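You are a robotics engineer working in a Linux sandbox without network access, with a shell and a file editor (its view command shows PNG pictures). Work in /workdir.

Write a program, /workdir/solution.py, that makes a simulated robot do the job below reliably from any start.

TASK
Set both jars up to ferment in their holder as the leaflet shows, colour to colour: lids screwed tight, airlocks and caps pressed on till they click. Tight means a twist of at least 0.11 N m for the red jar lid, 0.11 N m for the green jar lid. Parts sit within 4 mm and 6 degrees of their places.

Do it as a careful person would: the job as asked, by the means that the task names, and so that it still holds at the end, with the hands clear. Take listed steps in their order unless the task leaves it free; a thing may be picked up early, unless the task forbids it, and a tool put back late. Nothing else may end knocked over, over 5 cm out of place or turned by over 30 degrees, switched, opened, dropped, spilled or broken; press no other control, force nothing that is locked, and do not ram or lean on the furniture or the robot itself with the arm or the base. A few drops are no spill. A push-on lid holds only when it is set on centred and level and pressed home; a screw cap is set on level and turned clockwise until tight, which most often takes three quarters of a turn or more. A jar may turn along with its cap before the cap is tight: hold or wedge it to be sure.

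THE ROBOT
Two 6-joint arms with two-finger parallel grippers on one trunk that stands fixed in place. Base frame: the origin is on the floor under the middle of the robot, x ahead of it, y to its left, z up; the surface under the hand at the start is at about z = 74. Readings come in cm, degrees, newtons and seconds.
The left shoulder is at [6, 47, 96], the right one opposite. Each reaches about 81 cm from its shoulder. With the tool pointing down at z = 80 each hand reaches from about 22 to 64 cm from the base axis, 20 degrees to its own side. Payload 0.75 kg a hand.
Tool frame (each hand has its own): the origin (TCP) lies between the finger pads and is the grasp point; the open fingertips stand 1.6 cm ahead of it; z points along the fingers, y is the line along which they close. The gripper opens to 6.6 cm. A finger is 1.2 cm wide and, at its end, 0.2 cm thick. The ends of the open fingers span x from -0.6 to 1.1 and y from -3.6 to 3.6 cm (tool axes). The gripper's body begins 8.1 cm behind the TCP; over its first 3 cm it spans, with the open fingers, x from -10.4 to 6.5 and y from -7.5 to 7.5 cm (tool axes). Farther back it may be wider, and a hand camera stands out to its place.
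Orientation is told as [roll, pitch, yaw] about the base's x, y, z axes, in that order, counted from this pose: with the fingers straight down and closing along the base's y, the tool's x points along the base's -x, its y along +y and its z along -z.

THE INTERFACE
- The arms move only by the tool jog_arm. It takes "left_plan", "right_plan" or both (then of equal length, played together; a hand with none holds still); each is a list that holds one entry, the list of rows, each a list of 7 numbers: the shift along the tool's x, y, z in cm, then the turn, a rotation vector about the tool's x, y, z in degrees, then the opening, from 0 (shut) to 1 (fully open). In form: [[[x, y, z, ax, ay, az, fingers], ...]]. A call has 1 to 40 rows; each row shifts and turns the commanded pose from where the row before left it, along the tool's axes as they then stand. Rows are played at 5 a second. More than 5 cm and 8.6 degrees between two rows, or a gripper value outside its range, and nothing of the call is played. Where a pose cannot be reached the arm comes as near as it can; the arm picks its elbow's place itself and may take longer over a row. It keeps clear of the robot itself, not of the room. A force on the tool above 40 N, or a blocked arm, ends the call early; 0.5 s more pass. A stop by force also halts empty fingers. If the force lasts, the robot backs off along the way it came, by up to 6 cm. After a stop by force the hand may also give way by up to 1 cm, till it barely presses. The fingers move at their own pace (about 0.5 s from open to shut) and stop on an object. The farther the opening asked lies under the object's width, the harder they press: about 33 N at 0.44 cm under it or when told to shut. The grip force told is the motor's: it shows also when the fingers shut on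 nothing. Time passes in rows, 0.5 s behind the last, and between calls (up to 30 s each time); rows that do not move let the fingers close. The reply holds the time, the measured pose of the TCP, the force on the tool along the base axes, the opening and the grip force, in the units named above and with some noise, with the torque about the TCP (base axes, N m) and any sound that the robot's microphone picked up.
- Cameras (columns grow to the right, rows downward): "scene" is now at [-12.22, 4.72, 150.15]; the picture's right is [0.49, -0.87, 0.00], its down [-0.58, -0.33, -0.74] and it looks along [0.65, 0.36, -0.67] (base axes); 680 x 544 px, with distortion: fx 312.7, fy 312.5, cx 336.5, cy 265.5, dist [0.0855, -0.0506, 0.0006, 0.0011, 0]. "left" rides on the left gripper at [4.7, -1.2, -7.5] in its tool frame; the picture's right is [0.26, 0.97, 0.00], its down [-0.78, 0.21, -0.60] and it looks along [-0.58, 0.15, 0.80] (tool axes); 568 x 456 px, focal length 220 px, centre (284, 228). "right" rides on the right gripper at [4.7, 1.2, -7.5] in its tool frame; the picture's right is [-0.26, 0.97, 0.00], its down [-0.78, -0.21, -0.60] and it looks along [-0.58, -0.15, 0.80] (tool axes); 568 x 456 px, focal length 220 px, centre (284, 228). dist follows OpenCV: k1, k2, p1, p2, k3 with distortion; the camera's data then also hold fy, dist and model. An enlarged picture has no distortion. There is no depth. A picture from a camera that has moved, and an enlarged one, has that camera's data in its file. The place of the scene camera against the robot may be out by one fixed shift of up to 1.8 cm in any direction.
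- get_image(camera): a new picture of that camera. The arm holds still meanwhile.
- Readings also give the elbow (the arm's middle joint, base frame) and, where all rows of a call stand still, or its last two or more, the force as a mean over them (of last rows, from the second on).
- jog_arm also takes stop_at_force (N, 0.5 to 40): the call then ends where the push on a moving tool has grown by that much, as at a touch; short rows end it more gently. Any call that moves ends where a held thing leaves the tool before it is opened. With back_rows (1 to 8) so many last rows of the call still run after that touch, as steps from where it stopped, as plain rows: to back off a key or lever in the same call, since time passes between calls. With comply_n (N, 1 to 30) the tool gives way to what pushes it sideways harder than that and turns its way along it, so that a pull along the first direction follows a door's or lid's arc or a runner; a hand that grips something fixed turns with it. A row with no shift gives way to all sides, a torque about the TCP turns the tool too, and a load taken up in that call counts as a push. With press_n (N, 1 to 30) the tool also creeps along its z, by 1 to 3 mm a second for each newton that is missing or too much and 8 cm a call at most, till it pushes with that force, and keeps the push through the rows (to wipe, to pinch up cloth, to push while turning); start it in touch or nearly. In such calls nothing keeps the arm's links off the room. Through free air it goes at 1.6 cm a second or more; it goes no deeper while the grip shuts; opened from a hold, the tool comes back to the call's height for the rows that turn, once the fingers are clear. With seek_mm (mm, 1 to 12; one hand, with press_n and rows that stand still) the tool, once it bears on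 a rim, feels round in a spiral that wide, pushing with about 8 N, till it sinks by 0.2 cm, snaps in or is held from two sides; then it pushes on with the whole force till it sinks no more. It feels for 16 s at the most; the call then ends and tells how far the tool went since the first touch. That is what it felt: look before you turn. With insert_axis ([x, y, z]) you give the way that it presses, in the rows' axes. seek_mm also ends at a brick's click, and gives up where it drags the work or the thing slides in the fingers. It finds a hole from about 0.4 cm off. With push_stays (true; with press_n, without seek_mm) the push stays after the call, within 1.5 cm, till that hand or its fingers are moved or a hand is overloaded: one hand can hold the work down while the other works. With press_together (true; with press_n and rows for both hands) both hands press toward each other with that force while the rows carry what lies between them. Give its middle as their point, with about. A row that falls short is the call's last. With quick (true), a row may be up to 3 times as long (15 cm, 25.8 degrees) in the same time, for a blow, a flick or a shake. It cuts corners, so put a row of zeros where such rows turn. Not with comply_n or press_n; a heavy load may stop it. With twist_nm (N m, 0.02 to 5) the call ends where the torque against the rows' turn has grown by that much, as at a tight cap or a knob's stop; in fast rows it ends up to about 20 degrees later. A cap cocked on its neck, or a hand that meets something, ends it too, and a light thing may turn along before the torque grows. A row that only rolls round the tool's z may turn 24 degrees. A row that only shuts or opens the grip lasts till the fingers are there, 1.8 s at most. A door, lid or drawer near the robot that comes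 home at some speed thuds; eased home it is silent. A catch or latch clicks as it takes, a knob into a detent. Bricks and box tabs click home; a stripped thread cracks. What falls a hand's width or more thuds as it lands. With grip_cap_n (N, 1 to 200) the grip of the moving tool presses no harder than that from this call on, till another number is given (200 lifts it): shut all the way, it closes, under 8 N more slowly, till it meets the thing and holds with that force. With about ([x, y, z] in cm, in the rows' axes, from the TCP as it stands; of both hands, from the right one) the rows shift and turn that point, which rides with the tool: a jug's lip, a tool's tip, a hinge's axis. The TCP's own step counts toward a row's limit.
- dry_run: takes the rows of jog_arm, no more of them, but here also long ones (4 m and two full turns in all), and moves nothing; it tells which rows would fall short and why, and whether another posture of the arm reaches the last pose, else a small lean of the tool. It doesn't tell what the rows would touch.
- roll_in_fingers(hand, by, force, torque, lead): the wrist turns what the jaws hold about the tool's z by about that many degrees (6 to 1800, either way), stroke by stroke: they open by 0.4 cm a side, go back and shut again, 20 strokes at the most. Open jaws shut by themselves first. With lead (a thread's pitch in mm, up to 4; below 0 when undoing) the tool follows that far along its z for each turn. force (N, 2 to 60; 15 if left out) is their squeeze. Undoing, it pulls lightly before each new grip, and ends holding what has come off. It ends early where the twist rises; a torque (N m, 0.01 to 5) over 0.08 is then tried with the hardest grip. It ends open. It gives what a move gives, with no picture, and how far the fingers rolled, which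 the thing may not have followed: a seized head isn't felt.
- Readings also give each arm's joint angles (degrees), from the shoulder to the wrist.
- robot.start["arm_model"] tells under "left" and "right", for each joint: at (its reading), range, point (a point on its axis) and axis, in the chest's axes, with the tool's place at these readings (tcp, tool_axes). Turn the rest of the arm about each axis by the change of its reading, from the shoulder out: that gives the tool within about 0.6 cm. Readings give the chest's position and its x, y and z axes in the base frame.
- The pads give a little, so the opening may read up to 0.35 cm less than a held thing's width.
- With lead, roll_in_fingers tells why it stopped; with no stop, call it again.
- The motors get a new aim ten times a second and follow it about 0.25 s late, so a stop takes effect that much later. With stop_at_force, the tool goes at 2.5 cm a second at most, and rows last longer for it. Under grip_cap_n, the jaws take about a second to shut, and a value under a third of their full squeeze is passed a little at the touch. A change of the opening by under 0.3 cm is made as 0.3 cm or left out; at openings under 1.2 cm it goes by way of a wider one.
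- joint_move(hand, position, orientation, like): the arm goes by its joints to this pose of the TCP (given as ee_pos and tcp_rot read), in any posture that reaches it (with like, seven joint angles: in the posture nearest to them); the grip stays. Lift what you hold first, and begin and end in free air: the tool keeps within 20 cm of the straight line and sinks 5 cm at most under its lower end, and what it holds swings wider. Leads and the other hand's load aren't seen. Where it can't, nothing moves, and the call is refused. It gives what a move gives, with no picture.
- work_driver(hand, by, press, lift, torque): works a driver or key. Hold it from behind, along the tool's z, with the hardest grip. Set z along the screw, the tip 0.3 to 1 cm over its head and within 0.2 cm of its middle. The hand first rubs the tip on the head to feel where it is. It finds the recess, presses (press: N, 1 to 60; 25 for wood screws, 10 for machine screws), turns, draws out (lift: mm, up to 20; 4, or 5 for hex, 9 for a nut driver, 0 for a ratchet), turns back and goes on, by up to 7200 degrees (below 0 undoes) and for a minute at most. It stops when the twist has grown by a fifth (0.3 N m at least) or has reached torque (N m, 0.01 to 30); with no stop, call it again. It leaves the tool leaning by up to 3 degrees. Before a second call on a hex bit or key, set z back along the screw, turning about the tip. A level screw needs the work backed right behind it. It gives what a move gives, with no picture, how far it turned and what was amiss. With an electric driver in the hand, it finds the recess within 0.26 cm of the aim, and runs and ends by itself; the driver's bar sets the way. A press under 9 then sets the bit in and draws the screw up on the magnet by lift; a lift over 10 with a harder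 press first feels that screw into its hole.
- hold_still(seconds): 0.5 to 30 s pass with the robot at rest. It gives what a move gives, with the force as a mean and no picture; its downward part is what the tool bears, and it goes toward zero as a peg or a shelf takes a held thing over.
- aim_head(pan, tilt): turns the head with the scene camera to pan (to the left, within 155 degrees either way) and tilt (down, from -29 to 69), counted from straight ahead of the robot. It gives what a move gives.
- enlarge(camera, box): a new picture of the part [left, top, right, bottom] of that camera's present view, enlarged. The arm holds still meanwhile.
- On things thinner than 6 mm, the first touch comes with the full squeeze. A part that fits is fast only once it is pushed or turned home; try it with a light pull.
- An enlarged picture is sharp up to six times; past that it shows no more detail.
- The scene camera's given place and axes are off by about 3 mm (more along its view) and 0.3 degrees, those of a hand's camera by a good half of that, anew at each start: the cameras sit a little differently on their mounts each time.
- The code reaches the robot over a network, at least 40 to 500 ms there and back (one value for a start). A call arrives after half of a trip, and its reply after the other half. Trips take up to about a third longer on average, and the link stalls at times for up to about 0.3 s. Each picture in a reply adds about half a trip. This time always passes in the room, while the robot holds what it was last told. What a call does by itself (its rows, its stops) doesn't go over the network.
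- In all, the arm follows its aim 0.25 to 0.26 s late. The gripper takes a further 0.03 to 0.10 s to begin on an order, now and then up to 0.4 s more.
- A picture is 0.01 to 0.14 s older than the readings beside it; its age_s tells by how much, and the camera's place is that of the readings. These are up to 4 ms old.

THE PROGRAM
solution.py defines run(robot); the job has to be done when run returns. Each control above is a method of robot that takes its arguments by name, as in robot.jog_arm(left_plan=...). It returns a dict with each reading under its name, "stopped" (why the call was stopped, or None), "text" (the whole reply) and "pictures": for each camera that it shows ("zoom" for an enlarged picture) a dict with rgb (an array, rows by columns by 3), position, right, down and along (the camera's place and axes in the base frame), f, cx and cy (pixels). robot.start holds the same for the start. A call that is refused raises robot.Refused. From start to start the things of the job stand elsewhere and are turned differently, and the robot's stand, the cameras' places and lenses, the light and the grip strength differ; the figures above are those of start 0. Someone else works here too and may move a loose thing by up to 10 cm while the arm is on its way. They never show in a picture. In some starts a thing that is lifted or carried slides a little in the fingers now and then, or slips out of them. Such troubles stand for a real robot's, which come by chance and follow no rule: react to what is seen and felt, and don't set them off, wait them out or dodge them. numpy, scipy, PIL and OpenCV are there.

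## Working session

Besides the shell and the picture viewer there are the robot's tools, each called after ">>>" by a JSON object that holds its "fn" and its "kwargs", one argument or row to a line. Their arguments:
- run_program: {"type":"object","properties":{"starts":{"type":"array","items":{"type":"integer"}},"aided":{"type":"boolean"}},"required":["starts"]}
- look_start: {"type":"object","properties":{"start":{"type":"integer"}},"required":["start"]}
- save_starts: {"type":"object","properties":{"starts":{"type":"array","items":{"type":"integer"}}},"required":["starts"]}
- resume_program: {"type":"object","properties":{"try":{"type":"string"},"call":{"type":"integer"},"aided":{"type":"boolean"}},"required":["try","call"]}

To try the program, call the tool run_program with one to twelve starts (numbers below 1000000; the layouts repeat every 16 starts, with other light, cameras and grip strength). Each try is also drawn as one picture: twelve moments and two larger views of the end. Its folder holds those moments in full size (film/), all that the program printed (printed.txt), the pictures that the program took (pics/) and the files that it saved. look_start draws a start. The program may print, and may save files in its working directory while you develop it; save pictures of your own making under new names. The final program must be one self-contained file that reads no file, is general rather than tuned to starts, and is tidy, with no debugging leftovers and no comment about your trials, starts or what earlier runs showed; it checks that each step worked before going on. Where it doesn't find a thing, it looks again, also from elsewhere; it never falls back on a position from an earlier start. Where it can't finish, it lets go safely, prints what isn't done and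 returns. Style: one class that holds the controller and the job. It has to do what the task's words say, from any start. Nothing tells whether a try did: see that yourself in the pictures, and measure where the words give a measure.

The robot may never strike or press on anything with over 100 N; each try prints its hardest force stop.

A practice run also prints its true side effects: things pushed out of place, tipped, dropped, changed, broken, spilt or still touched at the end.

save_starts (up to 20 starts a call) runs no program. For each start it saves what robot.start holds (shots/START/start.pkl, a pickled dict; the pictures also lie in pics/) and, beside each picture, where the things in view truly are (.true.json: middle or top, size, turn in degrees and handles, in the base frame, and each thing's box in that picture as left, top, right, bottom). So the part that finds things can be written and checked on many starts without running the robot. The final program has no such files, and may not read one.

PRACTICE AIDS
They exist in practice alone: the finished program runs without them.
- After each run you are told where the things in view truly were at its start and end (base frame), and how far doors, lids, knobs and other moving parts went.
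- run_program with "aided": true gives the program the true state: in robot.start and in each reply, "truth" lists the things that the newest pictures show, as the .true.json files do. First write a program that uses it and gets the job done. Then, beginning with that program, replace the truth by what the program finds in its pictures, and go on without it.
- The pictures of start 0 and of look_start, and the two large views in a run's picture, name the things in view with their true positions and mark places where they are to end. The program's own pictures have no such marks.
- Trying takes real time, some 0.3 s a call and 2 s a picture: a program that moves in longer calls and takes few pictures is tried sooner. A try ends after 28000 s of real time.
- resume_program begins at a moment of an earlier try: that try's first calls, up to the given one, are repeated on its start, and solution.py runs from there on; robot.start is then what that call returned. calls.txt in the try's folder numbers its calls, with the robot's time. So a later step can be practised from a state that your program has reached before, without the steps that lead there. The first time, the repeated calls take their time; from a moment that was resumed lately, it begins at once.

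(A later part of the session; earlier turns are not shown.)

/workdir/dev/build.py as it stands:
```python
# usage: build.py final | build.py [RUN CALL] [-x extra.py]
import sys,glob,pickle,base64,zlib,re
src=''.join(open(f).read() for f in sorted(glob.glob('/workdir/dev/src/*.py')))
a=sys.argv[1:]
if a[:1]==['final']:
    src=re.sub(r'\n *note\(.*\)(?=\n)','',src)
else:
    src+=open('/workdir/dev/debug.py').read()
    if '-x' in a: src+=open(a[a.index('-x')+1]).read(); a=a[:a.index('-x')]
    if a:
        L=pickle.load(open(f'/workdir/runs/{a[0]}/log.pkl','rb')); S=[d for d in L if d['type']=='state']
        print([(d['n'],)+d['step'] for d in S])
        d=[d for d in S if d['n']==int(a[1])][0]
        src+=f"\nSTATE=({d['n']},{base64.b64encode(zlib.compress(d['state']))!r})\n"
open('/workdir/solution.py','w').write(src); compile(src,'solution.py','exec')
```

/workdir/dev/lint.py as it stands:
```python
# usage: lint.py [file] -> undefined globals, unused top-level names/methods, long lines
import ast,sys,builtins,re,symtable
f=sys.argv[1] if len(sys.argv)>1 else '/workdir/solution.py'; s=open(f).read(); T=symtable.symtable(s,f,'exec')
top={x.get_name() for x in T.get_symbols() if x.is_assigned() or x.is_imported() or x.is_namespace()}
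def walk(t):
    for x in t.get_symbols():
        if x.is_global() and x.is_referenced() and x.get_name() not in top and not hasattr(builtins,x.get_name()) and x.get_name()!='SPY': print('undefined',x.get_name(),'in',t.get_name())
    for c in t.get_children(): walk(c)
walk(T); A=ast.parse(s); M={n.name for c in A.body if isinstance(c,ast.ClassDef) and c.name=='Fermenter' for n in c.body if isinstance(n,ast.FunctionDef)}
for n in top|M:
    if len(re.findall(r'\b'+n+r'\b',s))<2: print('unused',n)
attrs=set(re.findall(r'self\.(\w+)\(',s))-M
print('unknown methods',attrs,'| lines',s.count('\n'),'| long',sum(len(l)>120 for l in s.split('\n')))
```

```bash
cd /workdir; cat dev/src/c_survey.py dev/src/e_calib.py
```

```text
# ---------------------------------------------------------------- the map of the table

TABLE_AREA = (17.0, 90.0, -36.0, 72.0)
TABLE_MIDDLE = np.array([50.0, 15.0, TABLE])
TILE = (200, 160)
REACH = 75.0


def tile_boxes(camera):
    """Overlapping boxes of the head camera's picture that together show the place of work."""
    corners = np.array([(x, y, TABLE) for x in (19, 50, 82) for y in (-32, 15, 64)] + [(78, 60, 87)])
    pixels = project(camera, corners)
    low, high = np.maximum(pixels.min(0) - 8, 0), np.minimum(pixels.max(0) + 8, camera.size)
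    columns, rows = (np.linspace(a, b - size, int(np.ceil((b - a - 20) / (size - 20)))).astype(int).tolist()
                     for a, b, size in zip(low, high, TILE))
    return [[x, y, x + TILE[0], y + TILE[1]] for x in columns for y in rows]


def mosaic(tiles):
    """Joins pictures from one place into a view that looks straight down, a millimetre to the pixel."""
    near, far, right, left = TABLE_AREA
    eye, size = tiles[0].eye, np.array([10 * (left - right), 10 * (far - near)], int)
    camera = Record(eye=eye, axes=np.array([[0.0, -1, 0], [-1, 0, 0], [0, 0, -1]]), f=10 * (eye[2] - TABLE),
                    centre=10 * np.array([left - eye[1], far - eye[0]]), size=size)
    ground = back_project(camera, np.indices(size[::-1]).reshape(2, -1).T[:, ::-1], TABLE)
    total, weights = 0.0, 1e-6
    for tile in tiles:
        pixels = np.clip(project(tile, ground), -9, 9999).reshape(size[1], size[0], 2).astype(np.float32)
        weight = np.clip(np.minimum(pixels, tile.size - 1 - pixels).min(2, keepdims=True), 0, 40) ** 2
        total = total + cv2.remap(tile.rgb, pixels, None, cv2.INTER_LINEAR) * weight
        weights = weights + weight
    rgb = np.round(total / weights).astype(np.uint8)
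    return make_view(camera, rgb, white_balance(rgb))


def resting(kind, colour, place, pitch=0, yaw=0):
    """A thing on the table with its middle over this place, its axis tipped by pitch towards yaw."""
    thing = make_thing(kind, colour, [place[0], place[1], TABLE], rotation(0, 0, yaw) @ rotation(0, pitch, 0))
    axis = thing.R[:, 2]
    lift = max(0, *[r * span(axis) - z * axis[2] for r, z in SHAPES[kind].profile])
    return moved(thing, lift * UP - height(thing) / 2 * axis * [1, 1, 0])


def all_round(kind, colour, place, pitch, step):
    """The ways for a thing to rest at this place and pitch, at yaws a step apart."""
    return [resting(kind, colour, place, pitch, yaw) for yaw in range(0, 360, step if pitch % 180 else 360)]


def spot(view, kind, colour, pitch=0, centre=TABLE_MIDDLE):
    """Looks all over a mosaic for a thing resting on the table; returns the fit that it confirms best."""
    turns, tint = kind in BLOCKS or pitch % 180 > 0, FILLING[colour] if kind == "jar" else colour or "pale"
    if kind in BLOCKS:
        marks = [("red", (-5.5, -4, 3)), ("green", (5.5, -4, 3))] if kind == "holder" else [("dark", (-3.5, 0, 2))]
        forms = [(make_thing(kind, None, centre, rotation(0, 0, yaw)), tint, rotation(0, 0, yaw) @ at)
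                 for tint, at in marks for yaw in range(0, 360, 6)]
    elif turns:
        forms = [(thing, tint, (point_on(thing, 1.5) if kind == "jar" else middle(thing)) - centre)
                 for thing in all_round(kind, colour, centre, pitch, 12)]
    else:
        marks = {"jar": [(0, 0, 7)], "float": [(0, 0, 3.1)]}.get(kind, [(-1.6, 0, 1.3), (1.6, 0, 1.3)])
        forms = [(resting(kind, colour, centre, pitch), tint, np.array(at)) for at in marks]
    seeds = {tint: 4 * np.argwhere((colour_map(view, tint) & ~view.hidden)[::4, ::4])[:, ::-1] for _, tint, _ in forms}
    guesses = []
    for thing, tint, at in forms:
        pixels = seeds[tint][::len(seeds[tint]) * len(forms) // 120000 + 1]
        shifts = back_project(view, pixels, TABLE + at[2]) - at - centre
        shifts = shifts[np.minimum(*[span(centre + shifts - shoulder) for shoulder in SHOULDER.values()]) < REACH]
        points, channels, weights = template(view, [thing], 70)
        motion = pixel_motion(view, points, centre)[..., :3].reshape(-1, 3)
        flow = (shifts @ motion.T).reshape(len(shifts), len(points), 2)
        cues = sample(view, 3 if turns else 1.5, (project(view, points) + flow).astype(np.float32), channels) * weights
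        scores = cues[:, channels < SLOPES].sum(1) * (0.1 + cues[:, channels >= SLOPES].sum(1))
        guesses += [(scores[i], thing, shifts[i]) for i in np.argsort(-scores)[:600 // len(forms)]]
    shortlist = []
    for _, thing, shift in sorted(guesses, key=lambda guess: -guess[0]):
        guess = moved(thing, shift)
        if len(shortlist) < 7 and all(span(guess.p - t.p) > 1.5 or abs(guess.R - t.R).max() > 0.4 for t in shortlist):
            shortlist.append(guess)
    spread = np.array([0.5, 0.5, 0, 0, 0, 7 * turns])
    return surest(fit(view, [guess], spread, middle(guess), tries=[1200]) for guess in shortlist)


def surest(results):
    return max(results, key=lambda result: result.quality, default=Record(quality=0.0))


def spot_from_hand(view, world, kind, colour):
    """Looks for a part that is not on the map in a picture from a hand camera."""
    flat = mosaic([view])
    for thing in world.things:
        hide(flat, silhouette(flat, thing, 2))
    centre = back_project(view, [view.centre], TABLE)[0]
    result = surest(spot(flat, kind, colour, pitch, centre) for pitch in SHAPES[kind].pitches)
    if result.quality < 0.45 or room_to(world, middle(result.thing)[None]) < 0.8:
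        return Record(quality=0.0)
    return fit(view, result.things, np.array([0.4, 0.4, 0.1, 0, 0, 4 * is_lying(result.thing)]), middle(result.thing))


def underside(view, thing):
    """How much of the rim that only an upturned part shows is in the picture."""
    pixels = project(view, circle(*SHAPES[thing.kind].under[0], 48)[0] @ thing.R.T + thing.p)
    return np.mean(edge_offsets(view, pixels, unit(pixels - pixels.mean(0)), 3)[1] > 0.05)


def find_pose(views, part):
    """The way of resting, near where the part is mapped, that these close views confirm best.

    Either way up a part has much the same outline, so edges that show on its underside count extra.
    """
    options = []
    for pitch in SHAPES[part.kind].pitches:
        for guess in all_round(part.kind, part.colour, middle(part), pitch, 30):
            spread = np.array([0.8, 0.8, 0.15, 0, 0, 10 * is_lying(guess)])
            results = [fit(view, [guess], spread, middle(guess), tries=[1500]) for view in views]
            quality = np.mean([result.quality + (pitch == 180 and 0.2 * underside(view, result.thing))
                               for view, result in zip(views, results)])
            options.append(Record(quality=quality, thing=surest(results).thing))
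    return surest(options)


def find_leaflets(view):
    """The leaning sheets, as the two ends of their foot lines, and the part of the picture that they cover."""
    pale = cv2.morphologyEx(colour_map(view, "pale").astype(np.uint8), cv2.MORPH_CLOSE, np.ones((7, 7)))
    pale = cv2.morphologyEx(pale, cv2.MORPH_OPEN, np.ones((3, 3)))
    pale[:40] = 0
    leaflets, covered = [], np.zeros(pale.shape, np.uint8)
    for contour in cv2.findContours(pale, cv2.RETR_EXTERNAL, cv2.CHAIN_APPROX_NONE)[0]:
        if cv2.contourArea(contour) < 6000 or contour[:, 0, 1].min() > 100:
            continue
        column, row = contour[::2, 0].T
        rim = back_project(view, contour[::2, 0], TABLE)
        ahead = (np.roll(rim, -4, 0) - np.roll(rim, 4, 0))[:, 1] < -1.2
        ahead &= view.cues[row, column, :SLOPES].max(1) > 240
        if ahead.sum() < 20:
            continue
        votes = []
        for yaw in np.arange(-25, 25, 0.5):
            depth = rim[ahead] @ heading(yaw)
            agree = (abs(depth[:, None] - depth) < 0.2).sum(1)
            votes.append((agree.max(), yaw, depth[agree.argmax()]))
        _, yaw, depth = max(votes)
        on_foot = rim[abs(rim @ heading(yaw) - depth) < 0.4] @ heading(yaw + 90)
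        ends = np.array([depth * heading(yaw) + side * heading(yaw + 90) + TABLE * UP
                         for side in (on_foot.min(), on_foot.max())])
        leaflets.append(Record(foot=ends.mean(0), R=rotation(0, 0, yaw), half=np.ptp(on_foot) / 2))
        top = ends + LEAFLET.height * (UP + np.tan(np.radians(LEAFLET.lean)) * heading(yaw))
        cv2.fillConvexPoly(covered, cv2.convexHull(project(view, np.vstack([ends, top])).astype(np.int32)), 1)
    return leaflets, cv2.dilate(covered, np.ones((5, 5))) > 0


def find_clutter(view, things):
    """Columns (x, y, top) of whatever else stands among or beyond the things: not wood, and not accounted for."""
    odd = ~colour_map(view, "wood") | colour_map(view, "bean") | (view.image.max(2) < 35)
    odd = cv2.morphologyEx((odd & ~view.hidden).astype(np.uint8), cv2.MORPH_OPEN, np.ones((5, 5)))
    odd = np.pad(cv2.dilate(odd, np.ones((9, 9))), 1)
    near, right, _ = np.min([thing.p for thing in things], axis=0)
    cells = np.array([(x, y, TABLE) for x in np.arange(max(near, 26), 80) for y in np.arange(right, TABLE_AREA[3])])
    top, solid = np.zeros(len(cells)), True
    for level in np.arange(0.0, 5.6, 0.5):
        column, row = np.clip(project(view, cells + level * UP) + 1.5, 0, view.size + 1).astype(int).T
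        solid = solid & (odd[row, column] > 0)
        top[solid] = level
    return (cells + np.outer(top, UP))[top > 0.9]


def find_holder(view, earlier, stacked):
    """The holder; as jars in it may hide its labels, it is looked for together with them, first where it was."""
    def fit_filled(holder, reach, tries):
        stacks, below_lids = stacked(holder).values(), Record(**vars(view))
        for thing in [thing for stack in stacks for thing in stack[2:]]:
            hide(below_lids, silhouette(view, thing, 3))
        body = [holder] + [stack[0] for stack in stacks if stack]
        return fit(below_lids, body, np.array([reach, reach, 0, 0, 0, 3 * reach]), middle(holder), tries=tries)

    results = [fit_filled(earlier.holder, 0.5, [1200])] if earlier else []
    if not results or results[0].quality < 0.6:
        spotted = spot(view, "holder", None)
        results += [fit_filled(spotted.thing, 0.5, [1200])] if spotted.quality else []
        results += [fit_filled(fit_filled(earlier.holder, 5, [9000] * 4).thing, 0.5, [1200])] if earlier else []
    if surest(results).quality < 0.45:
        raise RuntimeError("the holder is not to be seen")
    return surest(results).thing


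def find_things(view, wanted, known, mirages, later):
    """Finds the wanted (kind, colour) things, first where they are known to have been.

    On a later look the others may have fallen over, and one that shows nowhere may only be hidden.
    mirages were taken for parts before, but proved from close by to be none.
    """
    order, things, unseen = ["jar", "lid", "airlock", "weight", "cap", "float"], [], []
    sought, rest = sorted(wanted, key=lambda entry: order.index(entry[0])), Record(**vars(view))

    def keep(thing):
        things.append(thing)
        hide(view, silhouette(view, thing, 2))
        hide(rest, view.hidden)

    for mirage in mirages:
        hide(rest, silhouette(view, mirage, 0))
    for thing in known:
        result = fit(view, [thing], np.array([0.6, 0.6, 0, 0, 0, 5 * is_lying(thing)]), middle(thing))
        if result.quality > 0.68:
            keep(result.thing)
            sought.remove((thing.kind, thing.colour))
        else:
            unseen.append(thing)
    for kind, colour in sought:
        result = surest(spot(rest, kind, colour, pitch) for pitch in SHAPES[kind].pitches[:None if later else 1])
        same = [thing for thing in unseen if (thing.kind, thing.colour) == (kind, colour)]
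        note(kind, colour, "q%.2f" % result.quality, result.quality and middle(result.thing), result.quality and round(pitch_of(result.thing)), len(same))
        if result.quality > (0.68 if same else 0.6):
            keep(result.thing)
        elif same:
            keep(same[0])
            unseen = [thing for thing in unseen if thing is not same[0]]
    rack = spot(view, "rack", None)
    if rack.quality > 0.6:
        keep(rack.thing)
    return things


def read_table(view, wanted, known, earlier, stacked):
    """Finds the holder, the wanted (kind, colour) things, the leaflets and other clutter in the head's mosaic.

    known are the loose parts on the earlier such map, if any; stacked gives, for a holder, the parts that stand in it.
    """
    sag = earlier.sag if earlier else 0.0
    view.eye = view.eye - sag * UP
    hide(view, find_leaflets(view)[1])
    holder = find_holder(view, earlier, stacked)
    if not earlier:
        level = fit(view, [holder], [2, 2, 1.5, 0, 0, 3], middle(holder), tries=()).shift
        sag, holder, view.eye = level[2], moved(holder, level * [1, 1, 0]), view.eye - level[2] * UP
    table = Record(holder=holder, sag=sag, leaflets=earlier.leaflets if earlier else find_leaflets(view)[0])
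    for thing in sum(stacked(holder).values(), []):
        hide(view, silhouette(view, thing, 3))
    table.mirages = earlier.mirages if earlier else []
    table.things = find_things(view, wanted, known, table.mirages, later=earlier is not None)
    hide(view, silhouette(view, holder, 2))
    table.clutter = find_clutter(view, table.things + [holder])
    table.ground = earlier.ground if earlier else [middle(thing) for thing in table.things + [holder]]
    return table


# ---------------------------------------------------------------- the arms' own errors

# N m for each degree that a joint is held off its command.
STIFFNESS = np.radians([43, 265, 227, 10.4, 37, 10.4])
# How far off the joints' zeros, the arm's stand, and the hand camera's place and aim are likely to be.
ERROR_SIZES = np.array([1, 1, 1, 3, 3, 3] + [1.0] * 3 + [0.18] * 3 + [0.2] * 3)


def lag(arm, q, way):
    """How far friction leaves the joints from their command when they last went this way (0: at rest)."""
    bare, (shoulder, elbow) = loads(arm.name, q, 0.0)[0], loads(arm.name, q, weight_of(arm.held))
    rising = np.array([-0.12, 0.07 * bare - 0.22, -0.08, -0.24, -0.17, -0.2]) + arm.bias[0]
    falling = np.array([0.12, 0.26 * shoulder + 0.64, 0.3 * elbow - 0.15, 0.12, 0.28, 0.2]) + arm.bias[1]
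    return (rising + falling) / 2 + way * (rising - falling) / 2


def yielding(arm, q, push):
    """How far the command has to lie beyond q for the tool to push down with this force."""
    return -push * np.degrees(forward(arm.name, q)[2][2]) / 100 / STIFFNESS


def step_to(arm, q):
    """The shift and turn, in the tool's axes, from the arm's command to these joints."""
    (p0, R0), (p1, R1, _) = arm.command, forward(arm.name, q)
    return np.r_[(p1 - p0) @ R0, rotvec(R0.T @ R1)]


def viewpoints(arm, world, centres, count):
    """Joint angles, as unlike each other as may be, from which the hand camera sees many of the centres."""
    poses = []
    for centre in centres:
        for tilt, offset in ((5, 0), (10, -50), (10, 50), (28, -35), (28, 35), (42, 0), (42, -25), (42, 25)):
            R = tool_axes(bearing(centre - SHOULDER[arm.name]) + offset, tilt)
            q = joints_for(arm, centre * [1, 1, 0] + TABLE * UP - R @ [3, 0, 18 / np.cos(np.radians(tilt))], R)
            if joint_margin(q) > 6 and q[2] < 135 and abs(q[3]) < 100 and clearance(arm, world, q, FULL_OPENING) > 4:
                camera = hand_camera(arm, q)
                local = (centres - camera.eye) @ R
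                seen = in_frame(camera, centres, 30) & (local[:, 0] > -0.45 * local[:, 2]) & (local[:, 2] < 40)
                poses.append((seen.sum(), q))
    poses = [q for seen, q in sorted(poses, key=lambda pose: -pose[0])[:len(poses) * 2 // 3]]
    chosen = poses[:1]
    while len(chosen) < min(count, len(poses)):
        chosen.append(max(poses, key=lambda q: min(np.linalg.norm((q - c) * [2, 2, 2, 1, 1, 1]) for c in chosen)))
    return chosen[:1] + sorted(chosen[1:], key=lambda q: q[5])


def solve_errors(arm):
    """The errors of the arm that explain best where its camera has seen points of the map."""
    def misfit(scaled):
        trial = Record(**{**vars(arm), "errors": scaled * ERROR_SIZES})
        return np.concatenate([(project(hand_camera(trial, q), points) - pixels).ravel() / np.sqrt(len(points))
                               for q, points, pixels in arm.sightings] + [scaled / 2])

    return least_squares(misfit, arm.errors / ERROR_SIZES, loss="soft_l1", max_nfev=12).x * ERROR_SIZES


def fit_held(view, held, p, R):
    """Finds the part that a tool at this pose holds; it may have slid down and tipped between the fingers."""
    pivot, yaw = p + R[:, 2], bearing(R[:, 1]) - 90
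    firm = fit(view, [held], np.array([0.15, 0.12, 0.15, 1, 1, 0]), pivot, yaw)
    slides = [fit(view, [moved(held, -drop * UP)], np.array([0.6, 0.15, 0.6, 2, 7, 0]), pivot, yaw, [3000] * 2)
              for drop in np.arange(0.3 * np.ptp(surroundings(held, 0)[:, 2]))]
    slid = max(slides, key=lambda result: result.merit)
    if slid.merit > firm.merit + 0.06:
        note("slid", slid.thing.p - held.p)
        return slid
    return firm


def frame_round(camera, points):
    """The box of the picture, in its own proportions, that holds the points."""
    pixels = np.clip(project(camera, points), 0, camera.size)
    size = camera.size * np.clip((np.ptp(pixels, axis=0) / camera.size).max(), 1 / 6, 1)
    corner = np.clip((pixels.min(0) + pixels.max(0) - size) / 2, 0, camera.size - size)
    return [int(round(value)) for value in (*corner, *(corner + size))]


def surroundings(thing, margin):
    """Points that enclose a thing with this margin."""
    rings = [circle(radius(thing) + margin, z, 12)[0] for z in (-margin, height(thing) + margin)]
    return np.vstack(rings) @ thing.R.T + thing.p
```

```bash
cd /workdir; cat dev/src/d_plan.py
```

```text
# ---------------------------------------------------------------- grasps, clearance and routes

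# level: where the pads take the part; floor: how low the fingertips may reach on it; width: the opening then;
# slack, release: how much wider the fingers open to take it and to let go of it; base: the kind of thing whose
# mouth takes it; gap: how far above that mouth its foot is lined up; play: how far aside it still goes in; and how
# far below the mouth its foot is when the hand has lowered it (reach) and in the end (seated).
PARTS = {
    "jar": Record(level=7.0, floor=0.0, width=5.83, slack=0.8, release=0.8,
                  base="holder", gap=2.3, play=0.2, reach=2.2, seated=2.2),
    "weight": Record(level=2.35, floor=1.5, width=1.35, slack=2.2, release=0.8,
                     base="jar", gap=2.2, play=0.17, reach=2.85, seated=3.27),
    "lid": Record(level=0.9, floor=0.1, width=5.64, slack=1.0, release=1.0,
                  base="jar", gap=2.8, play=0.11, reach=0.66, seated=1.27),
    "airlock": Record(level=3.6, floor=0.0, width=3.07, slack=1.3, release=1.5,
                      base="lid", gap=1.5, play=0.1, reach=1.0, seated=1.52),
    "float": Record(level=2.7, floor=2.1, width=1.8, slack=1.6, release=1.0,
                    base="airlock", gap=1.8, play=0.2, reach=1.55, seated=4.05),
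    "cap": Record(level=0.7, floor=0.1, width=3.87, slack=1.5, release=1.5,
                  base="airlock", gap=2.0, play=0.1, reach=0.65, seated=0.8),
}
# Where the pads take a part that has fallen over, and the slants from which a flat part falls upright.
FALLEN_LEVELS = {"jar": 5.5, "weight": 0.6, "lid": 0.8, "float": 2.4, "cap": 0.4}
SLANTS = [0, 25, 40, 55]
FULL_OPENING = 6.6
MOST_HEAVE = 11.15
PLATE = Record(front=17.0, top=83.3)
PARKED = {"left": np.array([28.0, 52.0, 110.0]), "right": np.array([28.0, -48.0, 110.0])}


def weight_of(held):
    return 3.3 if held and held.kind == "jar" else 0.0


def box_points(low, high):
    grid = np.stack(np.meshgrid(*[np.linspace(a, b, int((b - a) / 2.4) + 2) for a, b in zip(low, high)]), -1)
    grid = grid.reshape(-1, 3)
    return grid[((grid == low) | (grid == high)).any(1)]


# In the tool's frame: the finger rail, the motor, the bracket opposite the hand camera, and the hand camera.
HAND_BODY = np.vstack([box_points((-3, -7.5, -11), (2.5, 7.5, -8.1)), box_points((-3, -3.5, -23), (3, 3.5, -13)),
                       box_points((-10.4, -2.3, -13), (-4.5, 2.3, -8.1)), box_points((4, -2.3, -9.5), (6.5, 2.3, -7))])


def finger_points(opening, side):
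    back = np.array([0, 0.8, 1.6, 2.6, 3.6, 4.6, 5.6, 7.0, 8.5])
    half, thick = np.minimum(0.6 + 0.23 * back, 2.0), np.minimum(0.2 + 0.5 * back, 3.2)
    return np.vstack([np.c_[0.25 + edge * half, side * (opening / 2 + outer * thick), 1.6 - back]
                      for edge in (-1, 1) for outer in (0, 1)])


def pose_of(arm, q):
    """Where the tool truly is at these joint readings."""
    p, R, _ = forward(arm.name, q + arm.errors[:6])
    return p + arm.errors[6:9], R


def joints_for(arm, p, R):
    return inverse(arm.name, p - arm.errors[6:9], R) - arm.errors[:6]


def hand_camera(arm, q):
    p, R = pose_of(arm, q)
    return Record(eye=p + R @ (arm.lens.eye + arm.errors[9:12]), f=arm.lens.f, centre=arm.lens.centre,
                  axes=arm.lens.axes @ (R @ rotation(*arm.errors[12:])).T, size=arm.lens.size)


def make_hold(thing, tilt, level=None, overlap=1.0, slack=None):
    """A way to hold a thing: the fingers' angle to its axis, their opening, and the thing in the tool's frame."""
    part, R = PARTS[thing.kind], tool_axes(0, tilt).T
    level, width = level or part.level, part.width
    if has_fallen(thing):
        level, width = FALLEN_LEVELS[thing.kind], 2 * radius(thing) - 0.15
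        overlap = np.clip(point_on(thing, level)[2] - TABLE - 0.5, 0.3, overlap)
    elif not is_lying(thing):
        depth = level - part.floor - 0.7 * np.sin(np.radians(tilt))
        overlap = np.clip(depth / np.cos(np.radians(tilt)), 0.2, overlap)
    return Record(tilt=tilt, width=width, opening=min(width + (slack or part.slack), FULL_OPENING),
                  held=make_thing(thing.kind, thing.colour, [0.25, 0, 1.6 - overlap] - level * R[:, 2], R))


def actual_hold(arm):
    """The arm's hold, with the thing as it truly sits in the fingers."""
    return Record(**{**vars(arm.hold), "held": arm.held})


def grasp_pose(hold, thing, turn):
    """The tool pose that has the held thing where thing is; turn is the tool's angle round that thing's axis."""
    axis, tilt = thing.R[:, 2], hold.tilt - np.copysign(pitch_of(thing), hold.tilt)
    if is_lying(thing):
        R = rotation(*axis * turn) @ tool_axes(bearing(axis) + 180 * (hold.tilt < 0), tilt)
    else:
        R = tool_axes(turn, tilt)
    R = swing(R @ hold.held.R[:, 2], axis) @ R
    return thing.p - R @ hold.held.p, R


def aim_at(grasp, thing):
    p, R = grasp_pose(grasp.hold, thing, grasp.turn)
    return p + grasp.aside * R[:, 1], R


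def mouth_of(base, colour):
    if base.kind == "holder":
        return point_on(base, height(base)) + BLOCKS["holder"].pitch * base.R[:, 0] * (1 if colour == "green" else -1)
    return point_on(base, height(base))


def mouth_level(kind):
    """The height of the mouth that takes this kind of part."""
    base = Record(kind=PARTS[kind].base)
    return height(base) + (TABLE if base.kind == "holder" else mouth_level(base.kind) - PARTS[base.kind].seated)


def stack_up_to(holder, colour, last):
    """The parts of a colour, up to the given kind, as they are to stand in the holder."""
    things = {"holder": holder}
    for kind in list(PARTS)[:list(PARTS).index(last) + 1]:
        things[kind] = make_thing(kind, colour, mouth_of(things[PARTS[kind].base], colour) - PARTS[kind].seated * UP)
    return list(things.values())[1:]


def with_things(world, things):
    return Record(**{**vars(world), "things": things})


def without(world, part):
    return with_things(world, [thing for thing in world.things if thing is not part])


def stand_off(kind, R):
    """The way from a grasp back to where the hand camera has the thing well in view."""
    return (7.5 if kind == "jar" else 5.5) * R @ unit(unit(R[2] * [1, 0, 1]) - [-0.53, 0, 0.85])


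def distance(gaps):
    """Distance to a convex body from the distances to its faces."""
    return np.min(np.linalg.norm(np.maximum(gaps, 0), axis=0) + np.minimum(np.max(gaps, axis=0), 0), initial=20.0)


def room_to(world, points, ignore=()):
    """How far the points keep from everything that stands on the table."""
    rooms = [20.0]
    for thing in world.things:
        if not any(thing is other for other in ignore):
            local = (points - middle(thing)) @ thing.R
            if thing.kind in BLOCKS:
                sides = (abs(local[:, :2]) - BLOCKS[thing.kind].size[:2]).T
            else:
                sides = [span(local) - radius(thing)]
            rooms.append(distance([*sides, abs(local[:, 2]) - height(thing) / 2]))
    for leaflet in world.leaflets:
        x, y, z = ((points - leaflet.foot) @ leaflet.R).T
        face = z * np.sin(np.radians(LEAFLET.lean)) - x * np.cos(np.radians(LEAFLET.lean))
        rooms.append(distance([face, abs(y) - leaflet.half, z - LEAFLET.height, x - LEAFLET.depth]))
    low = points[points[:, 2] < TABLE + 8]
    if len(low):
        near = ((world.clutter > low.min(0) - 3) & (world.clutter < low.max(0) + 3))[:, :2].all(1)
        offsets = low[:, None] - world.clutter[near]
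        rooms.append(distance([span(offsets) - 0.4, offsets[..., 2]]))
    return min(rooms)


def clearance(arm, world, q, opening, touching=(), held=None):
    """Room to spare around the hand at these joints; its fingers and load may touch the listed things."""
    p, R = pose_of(arm, q)
    read_p, read_R, _ = forward(arm.name, q)
    body = HAND_BODY @ R.T + p
    tips = np.vstack([finger_points(opening, -1), finger_points(opening, 1)])
    if held:
        tips = np.vstack([tips] + [circle(radius(held), z, 10)[0] @ held.R.T + held.p for z in (0, height(held))])
    x, _, z = np.vstack([body - arm.errors[6:9], HAND_BODY @ read_R.T + read_p]).T
    tips = tips @ R.T + p
    return min(room_to(world, tips, touching) - 0.25, room_to(world, body) - 0.7, 0.6 + 8 * (tips[:, 2].min() - TABLE),
               body[:, 2].min() - TABLE - 0.7, distance([x - PLATE.front, z - PLATE.top]) - 0.8,
               span(body - SHOULDER[arm.name]).min() - 10, *[np.linalg.norm(q - balk) / 4 - 1.5 for balk in arm.balks])


def strain(arm, world, hold, pose, shifts, touching):
    """How awkward a pose and its neighbours are, from tight room and joints near their ends; inf if unusable."""
    path = [joints_for(arm, pose[0] + shift, pose[1]) for shift in shifts]
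    margin = min(map(joint_margin, path))
    if margin < 0 or np.ptp(path, axis=0).max() > 45:
        return np.inf
    room = min(clearance(arm, world, q, hold.opening, touching) for q in path)
    if room < -0.4:
        return np.inf
    wrist = (path[0][3] / 110) ** 2 + (path[0][5] / 160) ** 2
    return 3 * max(0, 1 - room) ** 2 + 30 * max(0, -room) + 2 * max(0, 1 - margin / 14) ** 2 + wrist


def plan_grasp(arm, world, thing, hold):
    """The easiest way to take a thing from the table, or to set it there, in this hold.

    A lying thing rolls to the middle as the fingers shut, so they may come down a little aside.
    """
    if is_lying(thing):
        choices = sorted(((turn / 20) ** 2 + 8 * aside ** 2, turn, aside)
                         for turn in (0, -14, 14, -28, 28, -38, 38) for aside in (0, -0.3, 0.3, -0.6, 0.6))
    else:
        choices = [(0.0, bearing(thing.p - SHOULDER[arm.name]) + offset, 0.0) for offset in range(-140, 141, 14)]
    best = Record(cost=np.inf, hold=hold)
    for cost, turn, aside in choices:
        if cost < best.cost:
            p, R = grasp_pose(hold, thing, turn)
            cost += strain(arm, world, hold, (p + aside * R[:, 1], R), [0, stand_off(thing.kind, R), 3 * UP], [thing])
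            best = cheapest([best, Record(cost=cost, arm=arm, hold=hold, turn=turn, aside=aside)])
    return best


def cheapest(options):
    return min(options, key=lambda option: option.cost, default=Record(cost=np.inf))


def plan_seating(arm, world, hold, mouth, touching):
    """The easiest turn at which to bring a part into its mouth; for a lid, with the arc to screw it through.

    A nearly straight arm can hardly steer the part, and its shoulder can hardly lift a jar.
    """
    kind, offsets = hold.held.kind, np.arange(-70, 71, 10)
    sink = PARTS[kind].reach if kind == "float" else PARTS[kind].seated
    turns = bearing(mouth - SHOULDER[arm.name]) + offsets
    poses = [grasp_pose(hold, make_thing(kind, None, mouth), turn) for turn in turns]
    costs = [strain(arm, world, hold, pose, [0, PARTS[kind].gap * UP, -sink * UP], touching) for pose in poses]
    for k, pose in enumerate(poses):
        q = joints_for(arm, *pose)
        heave = loads(arm.name, q, weight_of(hold.held))[0] / MOST_HEAVE
        costs[k] += (offsets[k] / 50) ** 2 + (max(70 - q[2], 0) / 15) ** 2 + (18 * max(heave - 0.95, 0)) ** 2
    best = int(np.argmin(costs))
    plan = Record(cost=costs[best], hold=hold, turn=turns[best])
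    if kind == "lid" and plan.cost < np.inf:
        usable = [strain(arm, world, hold, pose, [0, -sink * UP], touching) < 5 for pose in poses] + [False]
        first = last = best
        while usable[first - 1] and first > best - 5:
            first -= 1
        while usable[last + 1] and last < best + 5:
            last += 1
        plan.arc = turns[last], turns[first]
        plan.cost += 20 / (last - first) if last - first >= 3 else np.inf
    return plan


def plan_seatings(arm, world, part, mouth, stack, tried=()):
    """Seatings at the tilts that let the hand camera see both the part and its mouth, the easiest first."""
    tilts = {50: 1.5, 55: 0.3, 60: 0.0, 65: 0.3, 70: 1.5, 75: 4.0} if part.kind == "airlock" else {
        15: 3.0, 20: 0.7, 25: 0.0, 30: 0.2, 35: 0.8, 40: 1.8, 45: 4.0}
    plans = [plan_seating(arm, world, make_hold(part, tilt), mouth, stack + [part]) for tilt in tilts]
    for plan in plans:
        plan.cost += tilts[plan.hold.tilt] + 2 * tried.count(plan.hold.tilt)
    return sorted([plan for plan in plans if plan.cost < np.inf], key=lambda plan: plan.cost)


def plan_direct(arm, world, part, seatings):
    """The best pair of a grasp and one of the seatings that goes with it."""
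    grasps = [plan_grasp(arm, world, part, seating.hold) for seating in seatings]
    return cheapest([Record(cost=grasp.cost + seating.cost, grasp=grasp, seating=seating)
                     for grasp, seating in zip(grasps, seatings)])


def ferry_grasps(arms, world, part):
    """The easiest few ways for either arm to take a part that only has to be set down again."""
    if is_lying(part):
        holds = [make_hold(part, side * tilt, level, 0.45, 1.0)
                 for side in (1, -1) for tilt in (42, 55, 70, 90, 110, 125, 138) for level in (4.0, 5.8)]
    else:
        holds = [make_hold(part, tilt) for tilt in (0, 12, 25, 35, 42, 48)]
    grasps = [plan_grasp(arm, world, part, hold) for arm in arms.values() for hold in holds]
    for grasp in grasps:
        grasp.cost += ((abs(grasp.hold.tilt) - 90 * is_lying(part)) / 35) ** 2
    return sorted([grasp for grasp in grasps if grasp.cost < np.inf], key=lambda grasp: grasp.cost)[:4]


def free_places(world, part, pitch):
    """Ways to lay the part down at this pitch among the other things, the roomiest and handiest first."""
    ground = cv2.convexHull(np.array([p[:2] for p in world.ground], np.float32))
    size, places = max(radius(part), height(part) / 2 * (pitch > 0)), []
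    for place in np.array([(x, y, TABLE) for x in range(28, 62, 3) for y in range(-12, 46, 3)], float):
        room = room_to(world, place + np.outer([0.5, 4], UP), [part]) - size
        inside = cv2.pointPolygonTest(ground, tuple(place[:2]), True)
        if room > 1.2 and inside > 0.5:
            distance_off = abs(span(place - SHOULDER["left"]) - 47)
            places.append((distance_off / 6 - min(room, 4.5) - min(inside, 4) / 2, tuple(place)))
    return [all_round(part.kind, part.colour, place, pitch, 30) for _, place in sorted(places)]


def release_pose(hold):
    """The pitch and the height at which to let go of what is held so, and what that costs.

    The part is to come as near to its usual pose as the table lets the hand turn it.
    """
    part = hold.held
    pitches = SLANTS if 2 * radius(part) > height(part) else SHAPES[part.kind].pitches[:2]
    for pitch in pitches:
        p, R = grasp_pose(hold, resting(part.kind, part.colour, TABLE_MIDDLE, pitch), 0)
        lift = max(0.0, TABLE + 1 - (HAND_BODY @ R.T + p)[:, 2].min())
        if lift < 0.3:
            break
    return Record(pitch=pitch, lift=lift, cost=(pitch - pitches[0]) / 10 + 2 * lift)


def plan_release(arm, world, hold):
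    """A way to set down what is held so, and the spot for it."""
    pose, options = release_pose(hold), []
    for spots in free_places(world, hold.held, pose.pitch)[:40]:
        for spot in [moved(spot, pose.lift * UP) for spot in spots]:
            release = plan_grasp(arm, world, spot, hold)
            options.append(Record(cost=release.cost + pose.cost, release=release, spot=spot))
        if sum(option.release.cost < 6 for option in options) > 3:
            break
    return cheapest(options)


def plan_righting(arms, world, part):
    """Plans to take a fallen part in a hold in which it can be set down upright, or more nearly so."""
    tilts = round(pitch_of(part)) - np.array([12, 22, 30, 36, 42, 48])
    holds = [make_hold(part, side * tilt) for side in (1, -1) for tilt in tilts]
    grasps = [plan_grasp(arm, world, part, hold) for arm in arms.values() for hold in holds]
    rest, plans = without(world, part), []
    for grasp in sorted(grasps, key=lambda grasp: grasp.cost + release_pose(grasp.hold).cost)[:4]:
        if grasp.cost < np.inf:
            plans.append(plan_release(grasp.arm, rest, grasp.hold))
            plans[-1].grasp = grasp
            plans[-1].cost += grasp.cost
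    return cheapest(plans)


def plan_ferry(arm, world, part, grasps, seatings):
    """Plans to move a part, by one of the grasps, to a place from which this arm can seat it."""
    rest, best, tried = without(world, part), Record(cost=np.inf), 0
    for spots in free_places(world, part, SHAPES[part.kind].pitches[0]) if grasps else []:
        if min(span(spots[0].p - SHOULDER[grasp.arm.name]) for grasp in grasps) > 68:
            continue
        for spot in spots:
            onward = plan_direct(arm, rest, spot, seatings[:2]).cost
            for grasp in grasps:
                if onward + grasp.cost < best.cost:
                    release = plan_grasp(grasp.arm, rest, spot, grasp.hold)
                    cost = onward + grasp.cost + release.cost
                    best = cheapest([best, Record(cost=cost, grasp=grasp, release=release, spot=spot)])
        tried += best.cost < np.inf
        if tried >= 6:
            break
    return best


def raised(arm, q, level):
    """Joints that have the tool as at q but up at level, drawn in as far as the arm's reach asks."""
    p, R = pose_of(arm, q)
    if p[2] >= level:
        return q
    inward = -heading(q[0])
    for pull in np.arange(0, 25, 1.0):
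        high = joints_for(arm, np.r_[p[:2], level] + pull * inward, R)
        if high[2] > JOINT_LOW[2]:
            break
    if high[4] < JOINT_LOW[4] or abs(high - q)[[3, 5]].max() > 70:
        high = q - [0, np.degrees((level - p[2]) / span(p - SHOULDER[arm.name])), 0, 0, 0, 0]
    return high


def between(a, b, count):
    return [a + (b - a) * share for share in np.arange(1, count + 1) / count]


def plan_route(arm, world, start, goal, touching, room, floor):
    """The lowest way up, across (above floor) and down, as joint angles, that keeps the hand and its load clear."""
    lowest, options = min(pose_of(arm, q)[0][2] for q in (start, goal)), []
    for level in np.arange(np.clip(lowest, floor, 113), 114, 3):
        up, down = raised(arm, start, level), raised(arm, goal, level)
        across = [up, down]
        if arm.held and arm.held.kind == "jar":
            for _ in range(2):
                for k in range(len(across) - 1, 0, -1):
                    p, R = pose_of(arm, (across[k - 1] + across[k]) / 2)
                    level_q = joints_for(arm, p, swing(R @ arm.held.R[:, 2], UP) @ R)
                    if joint_margin(level_q) > 0 and abs(level_q - across[k]).max() < abs(up - down).max() + 10:
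                        across.insert(k, level_q)
        legs = [(start, up, 0.0)] + [(a, b, room) for a, b in zip(across, across[1:])] + [(down, goal, 0.0)]
        spare = min(clearance(arm, world, q, arm.opening, () if wanted else touching, arm.held) - wanted
                    for a, b, wanted in legs for q in between(a, b, int(abs(b - a).max() / 4) + 2)[:-1])
        options.append((min(spare, 0.0) - level / 200, [start, *across, goal]))
        if spare >= 0:
            break
    return max(options, key=lambda option: option[0])[1]
```

```bash
cd /workdir; cp -r dev/src dev/src_ctx11; python3 dev/build.py final; python3 dev/lint.py; grep -n "note(\|traceback\|open(\|truth\|pickle" solution.py; grep -n "print(" solution.py; md5sum solution.py
```

```text
unused __init__
unknown methods set() | lines 1878 | long 0
1852:                print("Trouble:", trouble)
1874:        print("Not done: " + ", ".join(undone) if undone else "Both jars are set up.")
7436b6356b449de771adcab4a62424ff  solution.py
```

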